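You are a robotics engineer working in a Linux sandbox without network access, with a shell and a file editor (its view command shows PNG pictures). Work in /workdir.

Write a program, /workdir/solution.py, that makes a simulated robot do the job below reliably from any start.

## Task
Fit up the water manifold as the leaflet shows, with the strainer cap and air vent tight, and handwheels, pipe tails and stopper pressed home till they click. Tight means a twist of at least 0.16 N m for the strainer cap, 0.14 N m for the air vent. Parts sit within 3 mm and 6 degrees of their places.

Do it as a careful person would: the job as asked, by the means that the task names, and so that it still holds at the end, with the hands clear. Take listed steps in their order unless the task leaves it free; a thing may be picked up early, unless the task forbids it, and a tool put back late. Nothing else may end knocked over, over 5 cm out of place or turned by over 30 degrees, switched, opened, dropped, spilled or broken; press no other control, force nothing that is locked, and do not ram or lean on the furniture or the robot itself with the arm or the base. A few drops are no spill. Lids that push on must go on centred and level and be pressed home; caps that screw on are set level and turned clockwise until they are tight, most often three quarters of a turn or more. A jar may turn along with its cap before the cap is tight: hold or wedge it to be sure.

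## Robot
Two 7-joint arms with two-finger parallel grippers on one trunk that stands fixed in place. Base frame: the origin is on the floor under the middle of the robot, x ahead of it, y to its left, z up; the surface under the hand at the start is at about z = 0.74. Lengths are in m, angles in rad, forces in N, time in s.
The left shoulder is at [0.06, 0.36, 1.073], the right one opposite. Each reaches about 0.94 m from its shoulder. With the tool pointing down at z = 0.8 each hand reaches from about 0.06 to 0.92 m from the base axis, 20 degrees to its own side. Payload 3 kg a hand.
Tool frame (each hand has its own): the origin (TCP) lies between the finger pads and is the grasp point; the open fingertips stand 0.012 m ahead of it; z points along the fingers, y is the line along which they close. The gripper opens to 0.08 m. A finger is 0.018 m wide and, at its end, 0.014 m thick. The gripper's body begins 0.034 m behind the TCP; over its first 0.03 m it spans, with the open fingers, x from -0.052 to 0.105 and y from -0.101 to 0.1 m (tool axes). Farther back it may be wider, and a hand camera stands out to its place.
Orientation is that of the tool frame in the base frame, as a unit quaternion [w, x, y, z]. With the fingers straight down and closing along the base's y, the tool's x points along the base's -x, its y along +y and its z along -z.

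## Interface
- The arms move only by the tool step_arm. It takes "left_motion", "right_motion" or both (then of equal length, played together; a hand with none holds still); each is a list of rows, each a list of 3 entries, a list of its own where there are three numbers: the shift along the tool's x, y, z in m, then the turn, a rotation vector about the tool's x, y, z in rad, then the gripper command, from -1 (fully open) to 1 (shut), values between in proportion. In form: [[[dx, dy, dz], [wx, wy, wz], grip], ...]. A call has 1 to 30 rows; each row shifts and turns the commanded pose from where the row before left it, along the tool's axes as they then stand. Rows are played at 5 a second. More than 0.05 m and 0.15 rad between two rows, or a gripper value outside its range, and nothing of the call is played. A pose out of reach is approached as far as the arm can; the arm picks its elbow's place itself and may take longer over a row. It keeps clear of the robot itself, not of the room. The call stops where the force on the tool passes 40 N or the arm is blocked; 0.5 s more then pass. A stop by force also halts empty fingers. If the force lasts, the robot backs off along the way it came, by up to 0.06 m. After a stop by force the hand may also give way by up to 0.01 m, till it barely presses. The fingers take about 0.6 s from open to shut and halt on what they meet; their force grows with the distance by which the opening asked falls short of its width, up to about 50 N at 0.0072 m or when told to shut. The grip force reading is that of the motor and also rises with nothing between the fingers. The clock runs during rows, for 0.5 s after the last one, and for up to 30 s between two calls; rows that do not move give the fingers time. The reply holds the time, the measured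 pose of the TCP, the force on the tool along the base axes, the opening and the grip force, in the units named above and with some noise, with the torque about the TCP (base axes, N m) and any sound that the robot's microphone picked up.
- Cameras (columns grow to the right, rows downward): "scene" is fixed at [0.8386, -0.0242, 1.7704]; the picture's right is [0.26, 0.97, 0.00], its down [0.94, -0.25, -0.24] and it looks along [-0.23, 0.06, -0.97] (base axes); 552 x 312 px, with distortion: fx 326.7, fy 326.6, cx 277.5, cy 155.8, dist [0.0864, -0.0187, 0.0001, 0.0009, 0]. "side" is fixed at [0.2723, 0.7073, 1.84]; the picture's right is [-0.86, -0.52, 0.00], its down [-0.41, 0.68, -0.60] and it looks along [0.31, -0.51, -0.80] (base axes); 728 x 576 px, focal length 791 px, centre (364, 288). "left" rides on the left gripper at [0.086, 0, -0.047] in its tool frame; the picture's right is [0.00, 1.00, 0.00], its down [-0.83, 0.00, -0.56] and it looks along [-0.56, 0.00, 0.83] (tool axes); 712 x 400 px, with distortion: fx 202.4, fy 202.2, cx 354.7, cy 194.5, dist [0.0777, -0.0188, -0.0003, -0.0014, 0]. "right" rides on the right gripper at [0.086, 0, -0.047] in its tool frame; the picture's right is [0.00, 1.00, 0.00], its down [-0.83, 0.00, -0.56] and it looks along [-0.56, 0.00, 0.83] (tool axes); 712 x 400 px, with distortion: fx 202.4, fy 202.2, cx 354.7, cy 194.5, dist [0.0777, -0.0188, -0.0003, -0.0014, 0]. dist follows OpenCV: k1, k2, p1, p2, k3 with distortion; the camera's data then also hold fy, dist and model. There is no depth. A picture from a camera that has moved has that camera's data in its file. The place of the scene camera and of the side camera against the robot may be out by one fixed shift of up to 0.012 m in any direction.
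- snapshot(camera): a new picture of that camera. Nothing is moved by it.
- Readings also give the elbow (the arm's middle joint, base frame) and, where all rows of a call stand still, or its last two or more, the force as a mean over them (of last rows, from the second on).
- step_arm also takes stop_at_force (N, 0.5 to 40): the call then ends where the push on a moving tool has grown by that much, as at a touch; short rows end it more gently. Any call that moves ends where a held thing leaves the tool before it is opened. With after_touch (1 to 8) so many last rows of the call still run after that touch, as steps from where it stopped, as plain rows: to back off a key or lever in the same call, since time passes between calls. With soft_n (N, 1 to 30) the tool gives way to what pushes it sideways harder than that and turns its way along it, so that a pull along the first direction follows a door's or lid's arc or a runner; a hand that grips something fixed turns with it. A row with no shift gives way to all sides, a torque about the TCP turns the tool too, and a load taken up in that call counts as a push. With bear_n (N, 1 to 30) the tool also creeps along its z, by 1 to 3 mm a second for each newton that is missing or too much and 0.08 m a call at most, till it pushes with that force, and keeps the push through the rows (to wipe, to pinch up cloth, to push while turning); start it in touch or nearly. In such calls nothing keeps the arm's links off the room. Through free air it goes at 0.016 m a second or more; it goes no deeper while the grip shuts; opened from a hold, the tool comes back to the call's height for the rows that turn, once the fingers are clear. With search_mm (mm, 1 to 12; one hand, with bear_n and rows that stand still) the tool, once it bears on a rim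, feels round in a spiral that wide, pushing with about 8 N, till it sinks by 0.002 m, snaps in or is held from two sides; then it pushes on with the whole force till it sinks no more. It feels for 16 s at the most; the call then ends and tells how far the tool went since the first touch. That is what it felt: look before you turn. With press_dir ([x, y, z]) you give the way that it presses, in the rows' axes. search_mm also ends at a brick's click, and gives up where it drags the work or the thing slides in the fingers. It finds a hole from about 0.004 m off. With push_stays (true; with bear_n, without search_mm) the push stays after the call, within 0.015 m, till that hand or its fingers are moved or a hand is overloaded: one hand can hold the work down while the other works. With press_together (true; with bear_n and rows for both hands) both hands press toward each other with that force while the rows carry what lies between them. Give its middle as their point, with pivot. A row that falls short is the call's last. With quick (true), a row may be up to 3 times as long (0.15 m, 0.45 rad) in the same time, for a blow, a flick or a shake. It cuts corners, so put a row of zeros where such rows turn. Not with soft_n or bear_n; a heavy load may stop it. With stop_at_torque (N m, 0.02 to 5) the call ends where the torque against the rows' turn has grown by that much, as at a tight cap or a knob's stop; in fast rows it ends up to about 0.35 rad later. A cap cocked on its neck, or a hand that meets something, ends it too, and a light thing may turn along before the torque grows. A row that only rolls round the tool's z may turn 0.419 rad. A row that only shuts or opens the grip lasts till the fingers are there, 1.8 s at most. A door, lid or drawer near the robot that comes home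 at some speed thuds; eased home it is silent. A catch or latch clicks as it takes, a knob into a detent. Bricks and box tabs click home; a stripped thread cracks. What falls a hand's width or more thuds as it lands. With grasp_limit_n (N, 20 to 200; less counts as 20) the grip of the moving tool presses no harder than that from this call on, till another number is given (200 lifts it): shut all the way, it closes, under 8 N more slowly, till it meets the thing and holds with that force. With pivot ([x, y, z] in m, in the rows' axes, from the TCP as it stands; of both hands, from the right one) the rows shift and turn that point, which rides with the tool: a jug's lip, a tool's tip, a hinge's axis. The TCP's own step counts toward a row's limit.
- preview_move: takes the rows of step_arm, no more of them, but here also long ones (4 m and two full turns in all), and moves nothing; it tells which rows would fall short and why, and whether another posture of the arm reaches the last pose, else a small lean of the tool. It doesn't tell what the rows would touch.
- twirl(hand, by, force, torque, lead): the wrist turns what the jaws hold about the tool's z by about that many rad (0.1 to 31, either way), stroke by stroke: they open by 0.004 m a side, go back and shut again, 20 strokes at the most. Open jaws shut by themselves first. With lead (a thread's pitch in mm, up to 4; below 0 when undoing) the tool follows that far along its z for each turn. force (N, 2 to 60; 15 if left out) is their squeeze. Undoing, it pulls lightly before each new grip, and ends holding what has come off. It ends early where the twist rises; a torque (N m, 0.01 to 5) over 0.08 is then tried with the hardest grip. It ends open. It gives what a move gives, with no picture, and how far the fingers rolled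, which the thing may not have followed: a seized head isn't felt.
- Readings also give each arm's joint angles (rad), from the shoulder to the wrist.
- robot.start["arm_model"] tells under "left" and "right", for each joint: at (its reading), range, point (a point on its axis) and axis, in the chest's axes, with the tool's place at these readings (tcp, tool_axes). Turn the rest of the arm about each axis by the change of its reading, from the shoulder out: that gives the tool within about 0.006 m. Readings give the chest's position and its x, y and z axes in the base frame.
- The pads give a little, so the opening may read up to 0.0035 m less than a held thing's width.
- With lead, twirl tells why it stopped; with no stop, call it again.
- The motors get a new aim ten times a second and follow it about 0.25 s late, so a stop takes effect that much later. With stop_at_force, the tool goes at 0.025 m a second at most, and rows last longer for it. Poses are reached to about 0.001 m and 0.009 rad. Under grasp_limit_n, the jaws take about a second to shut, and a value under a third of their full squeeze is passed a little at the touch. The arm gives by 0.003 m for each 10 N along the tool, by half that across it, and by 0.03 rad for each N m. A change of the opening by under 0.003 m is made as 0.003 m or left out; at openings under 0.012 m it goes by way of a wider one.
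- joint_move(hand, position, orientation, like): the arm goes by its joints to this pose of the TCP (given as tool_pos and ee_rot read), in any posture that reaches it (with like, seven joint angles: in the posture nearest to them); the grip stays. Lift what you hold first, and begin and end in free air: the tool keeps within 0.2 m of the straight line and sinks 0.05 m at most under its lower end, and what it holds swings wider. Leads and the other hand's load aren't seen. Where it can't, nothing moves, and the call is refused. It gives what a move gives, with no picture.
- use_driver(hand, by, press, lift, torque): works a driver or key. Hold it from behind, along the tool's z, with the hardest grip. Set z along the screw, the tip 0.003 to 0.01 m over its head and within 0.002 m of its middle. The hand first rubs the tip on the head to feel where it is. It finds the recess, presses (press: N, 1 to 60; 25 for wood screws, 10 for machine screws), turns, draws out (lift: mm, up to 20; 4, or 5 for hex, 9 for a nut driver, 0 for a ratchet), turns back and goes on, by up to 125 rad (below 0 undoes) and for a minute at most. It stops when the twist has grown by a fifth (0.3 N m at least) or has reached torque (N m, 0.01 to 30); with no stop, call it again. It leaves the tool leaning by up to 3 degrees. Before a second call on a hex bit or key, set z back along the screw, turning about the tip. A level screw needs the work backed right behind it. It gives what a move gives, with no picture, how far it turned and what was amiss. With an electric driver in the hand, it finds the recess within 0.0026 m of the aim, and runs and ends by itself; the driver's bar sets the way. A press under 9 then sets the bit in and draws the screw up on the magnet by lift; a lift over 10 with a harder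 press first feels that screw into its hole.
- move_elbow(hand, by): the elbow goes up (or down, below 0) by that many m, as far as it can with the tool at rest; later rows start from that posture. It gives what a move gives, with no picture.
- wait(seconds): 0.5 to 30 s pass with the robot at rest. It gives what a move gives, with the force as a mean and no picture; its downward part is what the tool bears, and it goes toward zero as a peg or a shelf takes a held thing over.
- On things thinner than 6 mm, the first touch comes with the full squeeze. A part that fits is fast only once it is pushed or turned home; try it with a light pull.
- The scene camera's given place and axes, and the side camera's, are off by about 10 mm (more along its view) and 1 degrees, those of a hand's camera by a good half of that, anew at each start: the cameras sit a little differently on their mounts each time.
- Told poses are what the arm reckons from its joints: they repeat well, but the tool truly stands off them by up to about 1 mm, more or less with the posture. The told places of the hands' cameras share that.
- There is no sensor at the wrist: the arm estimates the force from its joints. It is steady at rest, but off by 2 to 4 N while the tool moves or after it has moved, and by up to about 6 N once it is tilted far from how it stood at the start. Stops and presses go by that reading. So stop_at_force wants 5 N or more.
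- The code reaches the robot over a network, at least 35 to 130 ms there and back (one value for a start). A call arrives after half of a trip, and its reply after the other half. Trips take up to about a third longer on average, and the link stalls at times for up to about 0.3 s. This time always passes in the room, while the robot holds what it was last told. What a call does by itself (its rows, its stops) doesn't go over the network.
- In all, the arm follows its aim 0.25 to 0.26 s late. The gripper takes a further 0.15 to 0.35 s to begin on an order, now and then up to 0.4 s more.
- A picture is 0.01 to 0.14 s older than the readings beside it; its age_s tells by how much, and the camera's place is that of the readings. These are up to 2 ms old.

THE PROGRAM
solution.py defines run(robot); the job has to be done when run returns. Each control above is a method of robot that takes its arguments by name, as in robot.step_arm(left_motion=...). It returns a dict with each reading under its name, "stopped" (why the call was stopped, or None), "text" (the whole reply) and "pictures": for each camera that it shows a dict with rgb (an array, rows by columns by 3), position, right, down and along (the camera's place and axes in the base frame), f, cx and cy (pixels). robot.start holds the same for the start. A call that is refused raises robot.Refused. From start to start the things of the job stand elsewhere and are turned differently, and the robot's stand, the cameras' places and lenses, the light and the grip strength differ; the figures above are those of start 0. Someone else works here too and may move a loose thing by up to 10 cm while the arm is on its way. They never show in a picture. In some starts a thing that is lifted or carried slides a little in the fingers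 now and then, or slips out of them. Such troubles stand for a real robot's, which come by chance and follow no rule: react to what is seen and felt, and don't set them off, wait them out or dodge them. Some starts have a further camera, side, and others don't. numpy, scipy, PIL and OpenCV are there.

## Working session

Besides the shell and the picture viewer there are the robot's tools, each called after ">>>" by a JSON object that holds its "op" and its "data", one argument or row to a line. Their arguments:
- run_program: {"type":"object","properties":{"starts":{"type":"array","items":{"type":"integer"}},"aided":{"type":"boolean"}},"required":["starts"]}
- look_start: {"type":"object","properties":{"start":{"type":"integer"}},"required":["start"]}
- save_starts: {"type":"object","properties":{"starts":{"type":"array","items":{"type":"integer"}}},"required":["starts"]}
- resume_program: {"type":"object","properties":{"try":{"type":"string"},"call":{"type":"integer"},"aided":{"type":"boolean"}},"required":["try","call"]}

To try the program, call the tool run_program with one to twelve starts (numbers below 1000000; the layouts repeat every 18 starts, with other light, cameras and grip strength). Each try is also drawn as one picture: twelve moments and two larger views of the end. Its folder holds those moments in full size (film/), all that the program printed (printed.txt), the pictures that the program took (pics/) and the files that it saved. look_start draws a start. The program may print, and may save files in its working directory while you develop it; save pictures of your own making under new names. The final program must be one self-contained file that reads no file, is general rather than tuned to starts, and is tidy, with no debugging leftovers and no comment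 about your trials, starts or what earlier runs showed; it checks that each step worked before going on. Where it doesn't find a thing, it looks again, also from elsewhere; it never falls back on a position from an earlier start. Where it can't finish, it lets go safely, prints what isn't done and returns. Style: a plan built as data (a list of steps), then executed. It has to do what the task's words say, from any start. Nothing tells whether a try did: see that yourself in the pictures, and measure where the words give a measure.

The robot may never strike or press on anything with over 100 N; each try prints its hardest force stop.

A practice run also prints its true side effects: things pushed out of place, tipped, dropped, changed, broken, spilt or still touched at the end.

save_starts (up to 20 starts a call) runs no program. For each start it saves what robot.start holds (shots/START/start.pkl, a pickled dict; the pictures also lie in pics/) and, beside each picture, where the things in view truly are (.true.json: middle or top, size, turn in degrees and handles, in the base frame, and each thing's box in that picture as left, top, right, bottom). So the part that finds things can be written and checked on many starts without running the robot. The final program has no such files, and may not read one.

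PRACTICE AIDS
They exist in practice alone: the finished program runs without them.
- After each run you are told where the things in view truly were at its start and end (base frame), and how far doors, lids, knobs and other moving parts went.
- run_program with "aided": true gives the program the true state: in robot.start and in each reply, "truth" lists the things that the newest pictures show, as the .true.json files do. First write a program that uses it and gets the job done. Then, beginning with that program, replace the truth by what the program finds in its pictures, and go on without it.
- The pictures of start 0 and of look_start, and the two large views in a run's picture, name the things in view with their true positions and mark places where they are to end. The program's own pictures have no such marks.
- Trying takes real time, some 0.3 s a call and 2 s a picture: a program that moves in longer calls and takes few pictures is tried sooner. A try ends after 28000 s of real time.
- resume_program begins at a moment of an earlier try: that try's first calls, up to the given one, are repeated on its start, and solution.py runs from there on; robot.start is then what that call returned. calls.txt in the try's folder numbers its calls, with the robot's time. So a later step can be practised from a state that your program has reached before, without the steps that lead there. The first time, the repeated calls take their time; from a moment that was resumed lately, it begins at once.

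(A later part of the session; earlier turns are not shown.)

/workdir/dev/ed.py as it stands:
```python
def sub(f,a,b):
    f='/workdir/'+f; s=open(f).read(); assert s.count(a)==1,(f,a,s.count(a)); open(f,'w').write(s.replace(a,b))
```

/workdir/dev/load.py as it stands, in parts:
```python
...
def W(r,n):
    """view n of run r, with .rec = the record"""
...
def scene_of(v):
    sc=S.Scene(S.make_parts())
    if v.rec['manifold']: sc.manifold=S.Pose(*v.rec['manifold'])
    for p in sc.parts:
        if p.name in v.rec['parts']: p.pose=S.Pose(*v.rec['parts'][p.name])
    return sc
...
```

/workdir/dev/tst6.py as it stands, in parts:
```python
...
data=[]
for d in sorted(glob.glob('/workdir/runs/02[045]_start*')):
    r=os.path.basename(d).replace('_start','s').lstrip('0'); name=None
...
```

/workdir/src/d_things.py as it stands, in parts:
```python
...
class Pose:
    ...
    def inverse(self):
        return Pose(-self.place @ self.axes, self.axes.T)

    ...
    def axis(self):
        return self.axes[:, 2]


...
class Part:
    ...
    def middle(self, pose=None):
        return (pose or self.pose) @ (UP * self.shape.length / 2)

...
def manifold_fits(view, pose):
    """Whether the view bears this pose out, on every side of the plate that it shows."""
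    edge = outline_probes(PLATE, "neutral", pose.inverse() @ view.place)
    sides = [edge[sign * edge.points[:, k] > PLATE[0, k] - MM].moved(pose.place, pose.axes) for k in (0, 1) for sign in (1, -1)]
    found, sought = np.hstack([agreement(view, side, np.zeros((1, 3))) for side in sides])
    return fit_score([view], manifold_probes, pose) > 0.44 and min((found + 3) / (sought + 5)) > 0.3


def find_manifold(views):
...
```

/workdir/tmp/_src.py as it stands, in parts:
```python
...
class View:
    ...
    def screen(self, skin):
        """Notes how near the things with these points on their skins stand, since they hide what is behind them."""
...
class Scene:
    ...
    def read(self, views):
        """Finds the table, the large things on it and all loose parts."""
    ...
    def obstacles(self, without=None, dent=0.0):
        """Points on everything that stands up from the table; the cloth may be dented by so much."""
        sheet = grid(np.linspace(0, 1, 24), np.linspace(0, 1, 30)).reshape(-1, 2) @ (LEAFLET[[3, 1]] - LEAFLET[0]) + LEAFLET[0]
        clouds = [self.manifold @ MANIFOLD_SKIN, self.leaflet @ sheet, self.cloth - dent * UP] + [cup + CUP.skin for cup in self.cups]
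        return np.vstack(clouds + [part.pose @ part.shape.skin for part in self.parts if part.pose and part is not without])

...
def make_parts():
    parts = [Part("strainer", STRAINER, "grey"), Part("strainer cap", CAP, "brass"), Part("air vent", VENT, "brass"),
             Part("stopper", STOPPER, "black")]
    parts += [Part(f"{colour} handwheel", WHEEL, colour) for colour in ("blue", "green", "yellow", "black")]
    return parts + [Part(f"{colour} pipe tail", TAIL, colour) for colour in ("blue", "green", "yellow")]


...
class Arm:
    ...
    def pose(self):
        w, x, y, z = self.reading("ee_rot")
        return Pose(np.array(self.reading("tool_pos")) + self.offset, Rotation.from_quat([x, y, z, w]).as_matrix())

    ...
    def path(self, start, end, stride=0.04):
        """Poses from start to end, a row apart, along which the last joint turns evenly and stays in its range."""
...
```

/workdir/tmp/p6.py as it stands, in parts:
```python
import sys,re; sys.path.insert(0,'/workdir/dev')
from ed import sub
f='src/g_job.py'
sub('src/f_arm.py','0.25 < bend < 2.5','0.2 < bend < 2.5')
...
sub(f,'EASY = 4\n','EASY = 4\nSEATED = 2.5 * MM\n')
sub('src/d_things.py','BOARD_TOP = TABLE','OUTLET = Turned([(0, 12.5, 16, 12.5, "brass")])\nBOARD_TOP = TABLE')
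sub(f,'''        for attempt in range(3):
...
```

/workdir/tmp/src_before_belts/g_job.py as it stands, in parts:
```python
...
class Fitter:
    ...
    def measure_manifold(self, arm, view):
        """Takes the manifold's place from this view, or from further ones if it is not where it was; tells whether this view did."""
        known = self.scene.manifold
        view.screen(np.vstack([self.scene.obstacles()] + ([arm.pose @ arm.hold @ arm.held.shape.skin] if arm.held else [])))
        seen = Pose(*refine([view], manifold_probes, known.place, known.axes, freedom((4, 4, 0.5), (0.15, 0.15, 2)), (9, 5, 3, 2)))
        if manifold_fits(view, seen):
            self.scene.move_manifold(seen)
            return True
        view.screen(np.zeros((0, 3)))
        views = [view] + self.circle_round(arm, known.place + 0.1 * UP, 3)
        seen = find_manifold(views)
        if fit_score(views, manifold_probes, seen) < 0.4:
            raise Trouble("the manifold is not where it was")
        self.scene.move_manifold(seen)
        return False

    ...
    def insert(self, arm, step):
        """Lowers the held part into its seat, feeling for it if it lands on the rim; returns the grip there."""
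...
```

View /workdir/tmp/a.png

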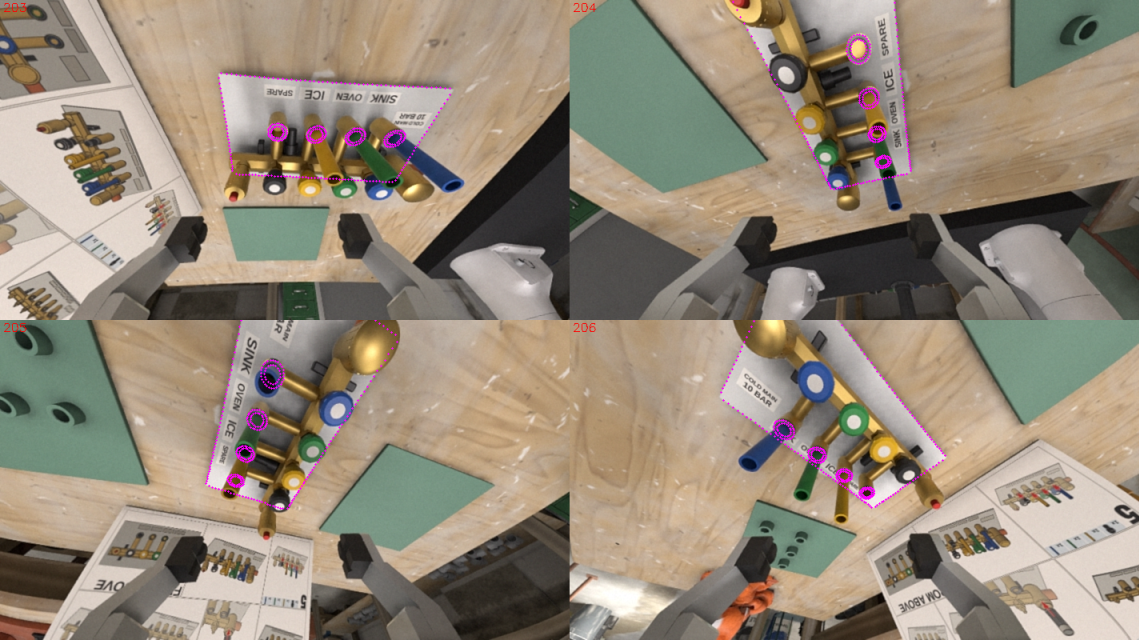

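```bash
cd /workdir; cat > /tmp/e.py <<'E'
import sys; sys.path.insert(0,'/workdir/dev')
from ed import sub
sub('src/g_job.py','''        seen = find_manifold(views)
        if fit_score''','''        seen = find_manifold(views)
        for each in views:
            each.screen(seen @ known.inverse() @ self.scene.obstacles())
        if fit_score''')
sub('src/d_things.py','min((found + 3) / (sought + 5))','min((found + 4) / (sought + 5))')
E
python /tmp/e.py; cd dev; cat > tsur.py <<'E'
from load import *
from S import *
runs=[os.path.basename(d).lstrip('0').replace('_start','s') for d in sorted(glob.glob('/workdir/runs/02[045]_start*'))][int(sys.argv[1])::2]
for r in runs:
    vs=[W(r,n) for n in range(15)]; known=scene_of(vs[14]); sc=Scene(make_parts()); t=time.time(); sc.read(vs[:14])
    bad=[(p.name,p.pose and round(np.linalg.norm(p.middle()-q.middle())*1e3),p.pose and round(p.pose.axis@q.pose.axis,2)) for p,q in zip(sc.parts,known.parts) if not p.pose or np.linalg.norm(p.middle()-q.middle())>0.003 or p.pose.axis@q.pose.axis<0.98]
    print(r,bad or '',round(time.time()-t),end='; ',flush=True)
E
(python tsur.py 0 > ../tmp/o1 2>&1 & python tsur.py 1 > ../tmp/o2 2>&1; wait); cat ../tmp/o1 ../tmp/o2
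```

```text
20s61  17; 20s66  19; 20s68  18; 20s70  19; 20s72  22; 24s83  19; 24s88  21; 24s90  21; 25s75  22; 25s77 [('blue pipe tail', 4, np.float64(1.0))] 19; 25s79  21; 25s81  21; 25s84  21; 25s87  21; 20s65  16; 20s67  20; 20s69  19; 20s71  19; 20s73  21; 24s86  18; 24s89  21; 25s74  20; 25s76  21; 25s78  21; 25s80  19; 25s82  24; 25s85  22; 
```

```bash
cd /workdir && cat build.sh && wc -l src/*.py && ls runs | tail -30 && cat dev/drop.py && cat dev/drops.sh
```

```text
cd /workdir; cat src/*.py > solution.py; [ "$1" = final ] || cat dev/hooks.py >> solution.py; python -c "import ast;ast.parse(open('solution.py').read())" && wc -l solution.py
   60 src/a_geom.py
  257 src/b_view.py
  223 src/c_shapes.py
  275 src/d_things.py
  154 src/e_scene.py
  197 src/f_arm.py
  698 src/g_job.py
 1864 total
020_start68
020_start69
020_start70
020_start71
020_start72
020_start73
021_start65
022_start65
023_start65
024_start83
024_start86
024_start88
024_start89
024_start90
025_start74
025_start75
025_start76
025_start77
025_start78
025_start79
025_start80
025_start81
025_start82
025_start84
025_start85
025_start87
026_start12
026_start2
026_start4
026_start6


# ======== drop test (practice only): lets each part fall once or twice while it is carried
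SETBACKS = 40
_D = dict(left={}, fails={}, rng=None, last=None)
_play = Arm.play
def _p(self, poses, **options):
    part, rng = self.held, _D['rng']
    if part and not options and len(poses) > 4 and _D['left'].get(part.name, 0) > 0 and rng.random() < 0.7:
        _D['left'][part.name] -= 1
        rows = [((b.place - a.place) @ a.axes, turn_vector(a.axes.T @ b.axes)) for a, b in zip([self.pose] + poses, poses)]
        k = int(rng.integers(0, min(len(rows) - 2, 26)))
        wide = 1 - (self.width + 0.01) / 0.04
        self.rig.call('step_arm', **{f'{self.hand}_motion': [[a.tolist(), b.tolist(), 1.0 if i < k else wide] for i, (a, b) in enumerate(rows[:k + 4])]})
        self.rig.call('wait', seconds=1)
        _log('DROP', part.name, _tool(self.pose))
        _D['last'] = part
        self.rest(1)
    return _play(self, poses, **options)
Arm.play = _p
_survey = Fitter.survey
def _s(self, views=None):
    _D['seen'] = []
    n = _G['n']
    _survey(self, views)
    part = _D['last']
    if part:
        T = []
        for k in range(n, _G['n']):
            T += [t for t in _pk.load(open(f'w{k:03d}.pkl', 'rb'))['truth'] or []]
        kind = 'handwheel' if 'wheel' in part.name else 'pipe tail' if 'tail' in part.name else 'blanking stopper' if 'stopper' in part.name else part.name
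        others = [q.middle() for q in self.scene.parts if q is not part and q.pose]
        T = [t for t in T if t['name'] == kind and all(np.linalg.norm(c - t['centre']) > 0.008 for c in others)]
        t = T[-1] if T else None
        _log('AFTERDROP', part.name, f'w{n}-{_G["n"]}', 'truth', t and (t['centre'], t['tilt']), 'found', part.pose and (np.round(part.middle(), 3).tolist(), round(tilt_of(part.pose.axis))))
        _D['last'] = None
        if part.pose is None: _D['fails'][part.name] = 9
Fitter.survey = _s
_fit = Fitter.fit
def _f(self, step):
    part = self.parts[step.part]
    if _D['rng'] is None:
        _D['rng'] = np.random.default_rng(int(abs(self.arms[1].first_posture[0]) * 1e5))
        _D['left'] = {'strainer': 2, 'strainer cap': 1, 'air vent': 1, 'stopper': 1}
        for group in (('blue handwheel', 'green handwheel', 'yellow handwheel', 'black handwheel'), ('blue pipe tail', 'green pipe tail', 'yellow pipe tail')):
            for name in _D['rng'].permutation(group)[:2]: _D['left'][str(name)] = 1
    try: _fit(self, step)
    except Trouble as e:
        if _D['last'] is None: _D['fails'][part.name] = _D['fails'].get(part.name, 0) + 1
        if _D['fails'].get(part.name, 0) < 3: raise
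        print('GIVEUP', part.name, e)
        self.let_go()
        part.pose, part.fitted = part.pose or standing(np.zeros(3)), True
Fitter.fit = _f
_run2 = run
def run(robot):
    import io, contextlib
    with contextlib.redirect_stdout(io.StringIO()): _run2(robot)
    print('\n'.join(l.rstrip()[:100] for l in open('log.txt') if l.startswith(('GIVEUP', 'Stopping', 'Traceback'))))
for f in "$@"; do echo $f; grep -h "DROP\|^Setback\|GIVEUP" $f/log.txt | grep -v "no longer between" | sed -e 's/^\[[0-9]*|[0-9]*\] *//; s/AFTERDROP [a-z ]* w/  -> w/; s/ yaw.*//; s/; trying again.//; s/Setback: /     ! /; s/handwheel/wheel/; s/pipe tail/tail/; s/  */ /g' | tr '\n' ' ' | sed 's/DROP /\n/g' | cut -c1-${W:-330}; echo; done
```

```bash
cd /workdir && cat src/a_geom.py src/b_view.py src/c_shapes.py
```

```text
import itertools
import math
import re
from dataclasses import dataclass, replace
from functools import cached_property

import cv2
import numpy as np
from scipy.optimize import least_squares
from scipy.spatial.transform import Rotation

MM = 0.001
UP = np.array([0.0, 0.0, 1.0])
TABLE = 0.74
HANDS = ("left", "right")
SIDE = {"left": 1, "right": -1}


class Trouble(Exception):
    """A step did not work out; the message says what was seen or felt."""


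# ---------------------------------------------------------------- geometry

def unit(v):
    v = np.asarray(v, float)
    return v / np.maximum(np.linalg.norm(v, axis=-1, keepdims=True), 1e-12)


def turn(vector):
    return Rotation.from_rotvec(np.asarray(vector, float)).as_matrix()


def turn_vector(matrix):
    return Rotation.from_matrix(matrix).as_rotvec()


def frame(z, x):
    """The axes whose z is given and whose x lies nearest to the given one."""
    z = unit(z)
    x = unit(x - z * (z @ x))
    return np.column_stack([x, np.cross(z, x), z])


def tool_axes(yaw, pitch=0.0):
    """Fingers down and camera looking along yaw; pitch leans the fingers that way (degrees)."""
    return turn(UP * math.radians(yaw)) @ turn([0, -math.radians(pitch), 0]) @ np.diag([-1.0, 1.0, -1.0])


def level(angle):
    return np.array([math.cos(angle), math.sin(angle), 0.0])


def grid(*axes):
    return np.stack(np.meshgrid(*axes, indexing="ij"), -1)


def softened(residuals):
    """Residuals whose squares add up to a Cauchy loss."""
    return np.sign(residuals) * np.sqrt(np.log1p(residuals ** 2))


# ---------------------------------------------------------------- pictures

# Each colour is a few clusters: share, then middle and spread of
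# (log red/green, log blue/green, log green) once the table's wood looks like WOOD.
WOOD = np.array([210.0, 180.0, 160.0], np.float32)
COLOURS = {
    "wood": [(0.45, 0.18, -0.16, 5.18, 0.025, 0.035, 0.13), (0.5, 0.14, -0.10, 5.24, 0.02, 0.03, 0.12),
             (0.1, 0.18, -0.17, 4.75, 0.04, 0.05, 0.25)],
    "board": [(0.1, -0.19, -0.10, 4.55, 0.04, 0.035, 0.25), (0.9, -0.17, -0.08, 4.99, 0.035, 0.035, 0.17)],
    "white": [(0.8, 0.04, 0.03, 5.38, 0.025, 0.035, 0.15)],
    "pale": [(0.2, 0.04, 0.0, 5.05, 0.035, 0.05, 0.13)],
    "grey": [(0.1, -0.17, -0.11, 4.09, 0.05, 0.04, 0.18), (0.45, -0.11, -0.07, 4.37, 0.05, 0.035, 0.17)],
    "dun": [(0.08, 0.125, -0.10, 4.53, 0.035, 0.035, 0.13)],
    "black": [(0.3, -0.12, -0.06, 3.5, 0.07, 0.07, 0.26), (0.15, 0.01, 0.0, 3.7, 0.06, 0.05, 0.3),
              (0.6, 0.04, 0.04, 4.35, 0.04, 0.04, 0.27)],
    "brass": [(0.2, 0.0, -0.61, 4.37, 0.06, 0.10, 0.2), (0.08, 0.34, -0.79, 4.41, 0.05, 0.13, 0.21),
              (0.2, 0.27, -0.57, 4.74, 0.04, 0.07, 0.2), (0.38, 0.22, -0.48, 5.08, 0.04, 0.05, 0.21),
              (0.14, 0.09, -0.29, 5.46, 0.04, 0.12, 0.12)],
    "bore": [(0.3, 0.45, -0.8, 3.4, 0.12, 0.3, 0.3)],
    "blue": [(0.6, -0.48, 0.56, 4.29, 0.12, 0.08, 0.35), (0.4, -0.26, 0.44, 4.4, 0.09, 0.08, 0.4)],
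    "green": [(0.5, -0.76, -0.60, 4.5, 0.11, 0.07, 0.35), (0.5, -0.57, -0.46, 4.85, 0.10, 0.07, 0.3)],
    "yellow": [(0.6, 0.29, -1.39, 4.8, 0.05, 0.18, 0.28), (0.3, 0.26, -1.04, 4.96, 0.04, 0.12, 0.3),
               (0.15, 0.17, -0.75, 5.35, 0.05, 0.14, 0.16)],
    "red": [(0.6, 0.71, -0.54, 4.31, 0.12, 0.17, 0.46), (0.3, 0.8, -0.05, 3.9, 0.2, 0.1, 0.35)],
    "neutral": [],
    "collar": [],
}
# Edges, shade and highlights of the first colour pass for the second, which then counts this much.
KIN = {("yellow", "brass"): 0.75, ("yellow", "bore"): 0.7, ("brass", "yellow"): 0.3, ("black", "grey"): 0.55, ("white", "pale"): 1.0,
       ("grey", "black"): 1.0, ("grey", "dun"): 1.0, ("grey", "pale"): 1.0,
       ("collar", "white"): 1.0, ("collar", "pale"): 1.0, ("collar", "dun"): 1.0, ("collar", "black"): 0.5,
       ("neutral", "white"): 1.0, ("neutral", "pale"): 1.0, ("neutral", "black"): 1.0, ("neutral", "grey"): 1.0}
SHADE = {name: index for index, name in enumerate(COLOURS)}


class Camera:
    """What is learnt about a hand camera: how it sits on the hand and how it tints."""

    def __init__(self):
        self.told_place = np.array([0.086, 0.0, -0.047])
        self.told_axes = frame(np.array([-0.562, 0, 0.827]), np.array([0, 1.0, 0]))
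        self.mount = np.zeros(6)
        self.tint = np.ones(3, np.float32)
        self.exposure = 1.0


class View:
    """One picture of a hand camera, with the pose and opening of that hand."""

    def __init__(self, picture, camera, opening):
        self.camera, self.opening = camera, opening
        self.rgb = np.asarray(picture["rgb"])
        self.focal = np.array([picture["f"], picture.get("fy", picture["f"])])
        self.centre = np.array([picture["cx"], picture["cy"]])
        self.dist = picture.get("dist", [0.0] * 5)
        self.told_place = np.array(picture["position"], float)
        u, _, vt = np.linalg.svd(np.array([picture["right"], picture["down"], picture["along"]]).T)
        self.told_axes = u @ vt
        self.nearest = np.full(self.rgb.shape[:2], np.inf, np.float32)
        self.remount()

    def remount(self):
        self.place = self.told_place + self.told_axes @ self.camera.mount[:3]
        self.axes = self.told_axes @ turn(self.camera.mount[3:])
        self.tool_axes = self.told_axes @ self.camera.told_axes.T
        self.tool_place = self.told_place - self.tool_axes @ self.camera.told_place

    def _bend(self, x, y):
        k1, k2, p1, p2 = self.dist[:4]
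        r2 = np.minimum(x * x + y * y, 4.2)
        return 1 + k1 * r2 + k2 * r2 * r2, 2 * p1 * x * y + p2 * (r2 + 2 * x * x), p1 * (r2 + 2 * y * y) + 2 * p2 * x * y

    def project(self, points):
        local = (points - self.place) @ self.axes
        depth = np.maximum(local[..., 2], 1e-3)
        x, y = np.clip(local[..., 0] / depth, -5, 5), np.clip(local[..., 1] / depth, -5, 5)
        scale, dx, dy = self._bend(x, y)
        return np.stack([x * scale + dx, y * scale + dy], -1) * self.focal + self.centre

    def rays(self, pixels):
        """Directions in the camera's axes."""
        bent = (pixels - self.centre) / self.focal
        x, y = bent[..., 0], bent[..., 1]
        for _ in range(12):
            scale, dx, dy = self._bend(x, y)
            x, y = (bent[..., 0] - dx) / scale, (bent[..., 1] - dy) / scale
        return np.stack([x, y, np.ones_like(x)], -1)

    def table_colours(self):
        """The colours seen in the direction of the table."""
        spots = grid(np.arange(0.45, 0.85, 0.005), np.arange(-0.5, 0.5, 0.005), [TABLE])
        pixels = self.project(spots.reshape(-1, 3))
        return self.rgb[self.cells(pixels[self.free[self.cells(pixels)] > 0])].astype(np.float32)

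    @cached_property
    def free(self):
        """1 where the picture shows the room and not the hand itself."""
        mask = np.zeros(self.rgb.shape[:2], np.uint8)
        mask[2:-2, 2:-2] = 1
        hidden = finger_boxes(self.opening) + [((-0.02, y, -0.05), (0.022, y + 0.03, -0.032)) for y in np.arange(-0.12, 0.1, 0.03)]
        for low, high in hidden:
            corners = grid(*zip(np.subtract(low, 0.7 * MM), np.add(high, 0.7 * MM))).reshape(-1, 3)
            pixels = self.project(self.tool_place + corners @ self.tool_axes.T)
            cv2.fillConvexPoly(mask, cv2.convexHull(np.round(pixels).astype(np.int32)), 0)
        return mask

    @cached_property
    def shades(self):
        """For each pixel, how likely each colour is, from 0 to 255."""
        seen = self.table_colours()
        wood = seen[wood_like(seen / self.camera.tint)]
        if len(wood) > 600:
            self.camera.exposure = float(np.median(wood[:, 1]) / WOOD[1])
        smooth = cv2.GaussianBlur(self.rgb, (0, 0), 0.6).astype(np.float32)
        red, green, blue = cv2.split(np.log(smooth / (self.camera.tint * self.camera.exposure) + 8))
        warmth, coolness = red - green, blue - green
        burnt = smooth[..., 0] > 250
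        likely = np.zeros((len(COLOURS),) + green.shape, np.float32)
        for name, clusters in COLOURS.items():
            for share, *numbers in clusters:
                traits = np.where(burnt, np.maximum(warmth, numbers[0]), warmth), coolness, green
                apart = 1 + sum(((t - m) / s) ** 2 for t, m, s in zip(traits, numbers[:3], numbers[3:])) / 6
                likely[SHADE[name]] += share / math.prod(numbers[3:]) / (np.square(np.square(apart)) * np.sqrt(apart))
        likely *= 255 / (likely.sum(0) + 1e-3)
        shades = likely.copy()
        for (name, kin), share in KIN.items():
            shades[SHADE[name]] += share * likely[SHADE[kin]]
        return shades.astype(np.uint8)

    @cached_property
    def slopes(self):
        """How fast the colour changes from column to column, and from row to row."""
        smooth = np.log(cv2.GaussianBlur(self.rgb.astype(np.float32), (0, 0), 0.8) + 20)
        return cv2.Sobel(smooth, -1, 1, 0) / 8, cv2.Sobel(smooth, -1, 0, 1) / 8

    def screen(self, skin):
        """Notes how near the things with these points on their skins stand, since they hide what is behind them."""
        self.nearest[:] = np.inf
        distance = np.linalg.norm(skin - self.place, axis=1)
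        ahead = np.flatnonzero((skin - self.place) @ self.axes[:, 2] > 0.4 * distance)
        ahead = ahead[np.argsort(-distance[ahead])]
        for pixel, far in zip(np.round(self.project(skin[ahead])).astype(int).tolist(), distance[ahead].tolist()):
            cv2.circle(self.nearest, pixel, int(2.5 + 0.55 / far), far, -1)

    def shows(self, points):
        cells = self.cells(self.project(points))
        return (self.free[cells] > 0) & (np.linalg.norm(points - self.place, axis=-1) < self.nearest[cells] + 0.012)

    def cells(self, pixels):
        """Row and column indices of these pixels; those outside fall on the picture's masked border."""
        whole = (pixels + 0.5).astype(np.int32)
        return np.clip(whole[..., 1], 0, self.rgb.shape[0] - 1), np.clip(whole[..., 0], 0, self.rgb.shape[1] - 1)


def finger_boxes(opening):
    """The fingers as boxes (lowest and highest corner) in the tool's axes."""
    boxes = []
    for inner, outer, back, front in ((0, 0.0145, -0.008, 0.0125), (0.002, 0.021, -0.020, -0.008), (0.002, 0.027, -0.036, -0.020)):
        for side in (1, -1):
            low, high = sorted(side * (opening / 2 + y) for y in (inner, outer))
            boxes.append(((-0.010, low, back), (0.010, high, front)))
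    return boxes


def sample(image, pixels):
    """The image at these (column, row) places, zero outside it."""
    flat = pixels.reshape(-1, 2).astype(np.float32)
    rows = np.resize(flat, (len(flat) // 1000 + 1, 1000, 2))
    values = cv2.remap(image, rows, None, cv2.INTER_LINEAR)
    return values.reshape((-1,) + image.shape[2:])[:len(flat)].reshape(pixels.shape[:-1] + image.shape[2:])


def wood_like(rgb):
    red, green, blue = np.moveaxis(rgb.astype(np.float32), -1, 0)
    return (red > 1.07 * green) & (red < 1.3 * green) & (blue > 0.75 * green) & (blue < 0.98 * green) & (green > 95)


def grain_map(view, table):
    """The table's grain as seen from above, and where the view shows it well."""
    pixels = view.project(table)
    column, row = pixels[..., 0], pixels[..., 1]
    offset = table - view.place
    distance = np.linalg.norm(offset, axis=-1)
    good = (abs(column - 356) < 336) & (row > 3) & (row < 340) & ((row < 245) | (abs(column - 356) < 50))
    good &= (offset @ view.axes[:, 2] > 0.5 * distance) & (-offset[..., 2] > 0.55 * distance)
    rgb = sample(view.rgb, pixels)
    good &= cv2.blur((wood_like(rgb / view.camera.tint) | (rgb[..., 0] > 250)).astype(np.float32), (15, 15)) > 0.6
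    grey = np.log(rgb.mean(-1, dtype=np.float32) + 10)
    grain = cv2.GaussianBlur(grey, (0, 0), 1) - cv2.GaussianBlur(grey, (0, 0), 5)
    return grain, cv2.erode(good.astype(np.uint8), np.ones((31, 31), np.uint8))


def grain_matches(views, reach):
    """Pairs of rays from two views to the same spot of the table."""
    table = grid(np.arange(0.28, 1.0, MM), np.arange(-0.66, 0.66, MM), [TABLE])[:, :, 0]
    maps = [grain_map(view, table) for view in views]
    half, edge, found = 12, 12 + reach, []
    for i, (grain, good) in enumerate(maps):
        corners = cv2.goodFeaturesToTrack(grain, 80, 0.02, 20, mask=good, blockSize=9)
        for c, r in [] if corners is None else corners.reshape(-1, 2).astype(int):
            if min(r, c) < edge or r >= grain.shape[0] - edge or c >= grain.shape[1] - edge:
                continue
            patch = grain[r - half:r + half + 1, c - half:c + half + 1]
            for j, (other, other_good) in enumerate(maps):
                if j == i or not other_good[r, c]:
                    continue
                fit = cv2.matchTemplate(other[r - edge:r + edge + 1, c - edge:c + edge + 1], patch, cv2.TM_CCOEFF_NORMED)
                _, best, _, (b, a) = cv2.minMaxLoc(fit)
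                if best > 0.78 and min(a, b) > 0 and max(a, b) < 2 * reach:
                    shift = [a + peak_offset(*fit[a - 1:a + 2, b]) - reach, b + peak_offset(*fit[a, b - 1:b + 2]) - reach, 0]
                    found.append((i, j, views[i].project(table[r, c]), views[j].project(table[r, c] + np.array(shift) * MM)))
    if len(found) < 40:
        raise Trouble("too little of the table's grain was seen to set up the cameras")
    first, second, here, there = (np.array(column) for column in zip(*found))
    for k, view in enumerate(views):
        here[first == k] = view.rays(here[first == k])[:, :2]
        there[second == k] = view.rays(there[second == k])[:, :2]
    return (first, np.c_[here, np.ones(len(here))]), (second, np.c_[there, np.ones(len(there))])


def peak_offset(before, at, after):
    return 0.5 * (before - after) / np.minimum(before - 2 * at + after, -1e-9)


def calibrate(views, cameras):
    """Finds how the cameras sit on their mounts: the table's grain must coincide in all views."""
    def on_table(index, rays):
        places = np.array([view.place for view in views])[index]
        rays = np.einsum("nij,nj->ni", np.array([view.axes for view in views])[index], rays)
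        return places[:, :2] + rays[:, :2] * ((TABLE - places[:, 2]) / rays[:, 2])[:, None]

    def residuals(mounts, pairs):
        for camera, mount in zip(cameras, mounts.reshape(-1, 6)):
            camera.mount = mount
        for view in views:
            view.remount()
        return np.r_[softened((on_table(*pairs[0]) - on_table(*pairs[1])).ravel() / (0.4 * MM)), mounts / 0.01]

    mounts = np.zeros(6 * len(cameras))
    for reach in (28, 6, 4):
        pairs = grain_matches(views, reach)
        mounts = least_squares(residuals, mounts, args=(pairs,), x_scale=1e-3, max_nfev=30).x
        residuals(mounts, pairs)


def balance(views, cameras):
    """Finds each camera's colour cast from the wood of the table, the commonest warm colour in view."""
    for camera in cameras:
        seen = np.vstack([view.table_colours() for view in views if view.camera is camera])
        seen = seen[(seen.max(1) < 250) & (seen[:, 1] > 90)]
        warmth = seen[:, 0] / (seen[:, 2] + 1)
        wood = (warmth > np.quantile(warmth, 0.5)) & (warmth < np.quantile(warmth, 0.85))
        for _ in range(3):
            camera.tint = np.median(seen[wood] / seen[wood, 1:2], 0) / (WOOD / WOOD[1])
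            wood = wood_like(seen / camera.tint)


# ---------------------------------------------------------------- shapes, and fitting them to pictures

@dataclass
class Probes:
    """Points on edges, the way out across each edge, and the colour that lies inside."""
    points: np.ndarray
    normals: np.ndarray
    shades: np.ndarray

    def __add__(self, other):
        return Probes(np.vstack([self.points, other.points]), np.vstack([self.normals, other.normals]),
                      np.r_[self.shades, other.shades].astype(int))

    def __getitem__(self, keep):
        return Probes(self.points[keep], self.normals[keep], self.shades[keep])

    def moved(self, place, axes):
        return Probes(place + self.points @ axes.T, self.normals @ axes.T, self.shades)


NO_PROBES = Probes(np.zeros((0, 3)), np.zeros((0, 3)), np.zeros(0, int))


def edge_probes(points, tangents, outward, colour, eye):
    normals = unit(np.cross(tangents, points - eye))
    normals *= np.sign(np.sum(normals * outward, -1, keepdims=True))
    return Probes(points, normals, np.full(len(points), SHADE[colour]))


def circle(radius, spacing):
    """Directions from the middle to evenly spaced points of a level circle."""
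    angles = np.linspace(0, 2 * math.pi, max(10, int(2 * math.pi * radius / spacing)), endpoint=False) + 0.1
    return np.column_stack([np.cos(angles), np.sin(angles), np.zeros(len(angles))])


def ring_probes(middle, radius, colour, eye, outward=1):
    radial = circle(radius, 2.5 * MM)
    return edge_probes(middle + radius * radial, np.cross(UP, radial), outward * radial, colour, eye)


def outline_probes(corners, colour, eye, spacing=6 * MM):
    """Probes along the sides of a flat convex polygon."""
    probes = NO_PROBES
    for start, end in zip(corners, np.roll(corners, -1, 0)):
        length = np.linalg.norm(end - start)
        points = start + np.arange(spacing, length - spacing / 2, spacing)[:, None] * unit(end - start)
        probes += edge_probes(points, unit(end - start), (start + end) / 2 - corners.mean(0), colour, eye)
    return probes


class Turned:
    """A solid of revolution about z with its foot at the origin, given in mm.

    bands: (low, its radius, high, its radius, colour); "own" stands for the part's own colour.
    marks: rings on the end faces, as (height, radius, colour inside).
    belts: lines round the side where the colour changes, as (height, radius, colour below, colour above).
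    rims: sharp edges, as (height, radius).
    lying: the angles at which its axis rises when it lies on its side.
    grip, give: the heights at which it is held to be fitted, and to be handed to the other hand.
    """

    def __init__(self, bands, marks=(), belts=(), rims=(), lying=(0,), grip=0, give=0):
        self.grip, self.give, self.rims = grip * MM, give * MM, np.array(rims) * MM
        self.bands = np.array([band[:4] for band in bands]) * MM
        self.colours = [band[4] for band in bands]
        self.marks = [(height * MM, radius * MM, colour) for height, radius, colour in marks]
        self.belts = [(height * MM, radius * MM, below, above) for height, radius, below, above in belts]
        self.length = self.bands[-1, 2]
        self.radius = self.bands[:, [1, 3]].max()
        self.lying = [math.radians(rise) for rise in lying]
        self.skin = np.vstack([height * UP + radius * circle(radius, 4 * MM)
                               for low, r0, high, r1 in self.bands
                               for height, radius in np.linspace((low, r0), (high, r1), 2 + int((high - low) / (5 * MM)))])

    def radii(self, heights):
        return np.interp(heights, self.bands[:, [0, 2]].ravel(), self.bands[:, [1, 3]].ravel())

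    def lowest(self, rise):
        """How far the solid reaches under its foot's middle when its axis rises by this sine."""
        heights, radii = self.bands[:, [0, 2]], self.bands[:, [1, 3]]
        return np.max(radii * math.sqrt(max(0.0, 1 - rise * rise)) - heights * rise)

    def blocks(self, eye, points, share=9.0):
        """Whether the line from the eye to each point meets the solid within this share of the way."""
        low, r0, high, r1 = self.bands.T
        way = points - eye
        down = np.where(abs(way[:, 2:]) < 1e-9, 1e-9, way[:, 2:])
        enter, leave = np.sort([(low - eye[2]) / down, (high - eye[2]) / down], axis=0)
        slope = (r1 - r0) / (high - low)
        start, growth = r0 + slope * (eye[2] - low), slope * down
        a = np.sum(way[:, :2] ** 2, 1, keepdims=True) - growth ** 2
        b = (way[:, :2] @ eye[:2])[:, None] - start * growth
        c = eye[:2] @ eye[:2] - start ** 2
        leave = np.minimum(leave, share)
        nearest = np.clip(-b / np.maximum(a, 1e-12), enter, leave)
        return np.any([((a * t + 2 * b) * t + c < 0) & (enter < leave) for t in (enter, leave, nearest)], axis=(0, 2))

    def silhouette(self, eye, own):
        facing, far = unit(eye * [1, 1, 0] + [1e-9, 0, 0]), math.hypot(*eye[:2]) + 1e-9
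        rows = []
        for (low, r0, high, r1), colour in zip(self.bands, self.colours):
            shade = SHADE[own if colour == "own" else colour]
            for height, radius in ((low, r0), (high, r1)):
                radial = circle(radius, 3 * MM)
                rows.append((height * UP + radius * radial, np.cross(UP, radial), shade))
            slope = (r1 - r0) / (high - low)
            cosine = (r0 + slope * (eye[2] - low)) / far
            heights = np.arange(low + 1.5 * MM, high - MM, 3 * MM)[:, None]
            for side in (1, -1) if abs(cosine) < 1 else ():
                radial = cosine * facing + side * math.sqrt(1 - cosine ** 2) * np.cross(UP, facing)
                points = heights * UP + (r0 + slope * (heights - low)) * radial
                rows.append((points, np.tile(UP + slope * radial, (len(points), 1)), shade))
        points, tangents = (np.vstack([row[k] for row in rows]) for k in (0, 1))
        shades = np.concatenate([np.full(len(row[0]), row[2]) for row in rows])
        normals = unit(np.cross(tangents, points - eye))
        both = Probes(points, normals, shades) + Probes(points, -normals, shades)
        return both[~self.blocks(eye, both.points + 0.1 * MM * both.normals)]

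    def creases(self, eye):
        """Probes on the sharp rims that face the eye."""
        probes = sum((ring_probes(height * UP, radius, "white", eye) for height, radius in self.rims), NO_PROBES)
        return probes[~self.blocks(eye, probes.points, 0.985)]

    def markings(self, eye):
        probes = NO_PROBES
        for height, radius, colour in self.marks:
            if unit(eye - height * UP)[2] * (1 if height > 0 else -1) > 0.3:
                probes += ring_probes(height * UP, radius, colour, eye)
        for height, radius, below, above in self.belts:
            radial = circle(radius, 2.5 * MM)
            radial = radial[radial @ unit(eye - height * UP) > 0.7]
            for colour, outward in (below, UP), (above, -UP):
                probes += edge_probes(height * UP + radius * radial, np.cross(UP, radial), outward, colour, eye)
        return probes


def pixel_size(view, probes):
    """Where the probes lie in the picture, and how far a metre along their normals goes there."""
    pixels = view.project(probes.points)
    return pixels, (view.project(probes.points + 1e-4 * probes.normals) - pixels) / 1e-4


def agreement(view, probes, shifts):
    """For each shift of the probes: the sum of (their colour inside minus outside), and how many were in view."""
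    if len(probes.points) == 0:
        return np.zeros((2, len(shifts)))
    pixels, across = pixel_size(view, probes)
    step = unit(across) * np.maximum(2.0, 1.6 * MM * np.linalg.norm(across, axis=1, keepdims=True))
    middle = probes.points.mean(0)
    pixels = pixels + (view.project(middle + shifts) - view.project(middle))[:, None]
    inner, outer = view.cells(pixels - step), view.cells(pixels + step)
    seen = view.free[inner] & view.free[outer] & (np.linalg.norm(probes.points - view.place, axis=1) < view.nearest[inner] + 0.012)
    contrast = view.shades[(probes.shades,) + inner].astype(np.float32) - view.shades[(probes.shades,) + outer]
    return np.array([(contrast * seen).sum(1) / 255, seen.sum(1)])


def sharpness(view, probes, shifts):
    """For each shift of the probes: how much of them lies on edges of any colour, from 0 to 1."""
    across = unit(pixel_size(view, probes)[1])
    pixels = view.project(probes.points + shifts[:, None])
    sideways, downward = (sample(slope, pixels) for slope in view.slopes)
    over = np.linalg.norm(sideways * across[:, :1] + downward * across[:, 1:], axis=-1)
    beside = np.linalg.norm(sideways * across[:, 1:] - downward * across[:, :1], axis=-1)
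    seen = view.free[view.cells(pixels)]
    return np.sum(seen * np.maximum(over - 1.5 * beside, 0) / (over + 0.06), axis=1) / (seen.sum(1) + 15.0)


def find_edges(view, probes, reach):
    """For each probe: how far along its normal the edge lies (m), the pixels to a metre, and a weight."""
    pixels, across = pixel_size(view, probes)
    scale = np.linalg.norm(across, axis=1)
    steps = np.arange(-reach - 2.5, reach + 2.6, 0.5)
    line = pixels[:, None] + steps[:, None] * unit(across)[:, None]
    along = unit(across)[:, None, ::-1] * [1, -1]
    colours = sum(sample(view.rgb, line + k * along).astype(np.float32) for k in (-1, 0, 1)) / 3
    cells = view.cells(line)
    shade = view.shades[(probes.shades[:, None],) + cells] / 255
    change = np.linalg.norm(colours[:, 6:-4] + colours[:, 7:-3] - colours[:, 4:-6] - colours[:, 3:-7], axis=-1) / 2
    drop = np.clip(shade[:, :-10] + shade[:, 2:-8] - shade[:, 10:] - shade[:, 8:-2], 0, 2) / 2
    drop *= view.free[cells][:, :-10] & view.free[cells][:, 10:]
    peaks = (change[:, 1:-1] >= change[:, :-2]) & (change[:, 1:-1] > change[:, 2:])
    merit = (np.sqrt(change) * drop * np.exp(-0.5 * (steps[5:-5] / reach) ** 2))[:, 1:-1] * peaks
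    best, each = merit.argmax(1) + 1, np.arange(len(merit))
    offset = steps[5 + best] + 0.5 * np.clip(peak_offset(*(change[each, best + k] for k in (-1, 0, 1))), -1, 1)
    weight = (merit[each, best - 1] > 0) * drop[each, best] * np.minimum(1, change[each, best] / 25)
    return offset / np.maximum(scale, 1), scale, weight * (drop[each, best] > 0.3)


def refine(views, probes_from, place, axes, spread, reaches=(6, 3, 2), pivot=np.zeros(3)):
    """Moves a thing till its edges lie on the edges in the pictures.

    probes_from(eye) gives the probes in the thing's own axes. The columns of spread are the shifts
    and turns (about the pivot) that are open to it, each as large as it is expected to be.
    """
    middle, amounts, moved = place + axes @ pivot, np.zeros(spread.shape[1]), (place, axes)
    for reach in reaches:
        rows, gaps, weights = [], [], []
        for view in views:
            probes = probes_from((view.place - moved[0]) @ moved[1]).moved(*moved)
            probes = probes[view.shows(probes.points)]
            if len(probes.points):
                offset, scale, weight = find_edges(view, probes, reach)
                lever = probes.points - moved[0] - moved[1] @ pivot
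                rows.append(np.c_[probes.normals, np.cross(lever, probes.normals)] @ spread * scale[:, None])
                gaps.append(offset * scale + rows[-1] @ amounts)
                weights.append(weight * min(1.0, 25 / max(weight.sum(), 1)) / 0.4 ** 2)
        if rows:
            rows, gaps, weights = np.vstack(rows), np.concatenate(gaps), np.concatenate(weights)
            for width in reach * np.array([1, 0.7, 0.5, 0.35, 0.3, 0.3]):
                trust = weights / (1 + ((gaps - rows @ amounts) / width) ** 2)
                amounts = np.linalg.solve((rows.T * trust) @ rows + np.eye(len(amounts)), (rows.T * trust) @ gaps)
            new_axes = turn(spread[3:] @ amounts) @ axes
            moved = middle + spread[:3] @ amounts - new_axes @ pivot, new_axes
    return moved


def freedom(shifts, turns, axes=np.eye(3)):
    """A spread for refine: expected shifts (mm) along these axes and turns (degrees) about them."""
    spread = np.zeros((6, 6))
    spread[:3, :3], spread[3:, 3:] = axes * np.array(shifts) * MM, axes * np.radians(turns)
    return spread
```

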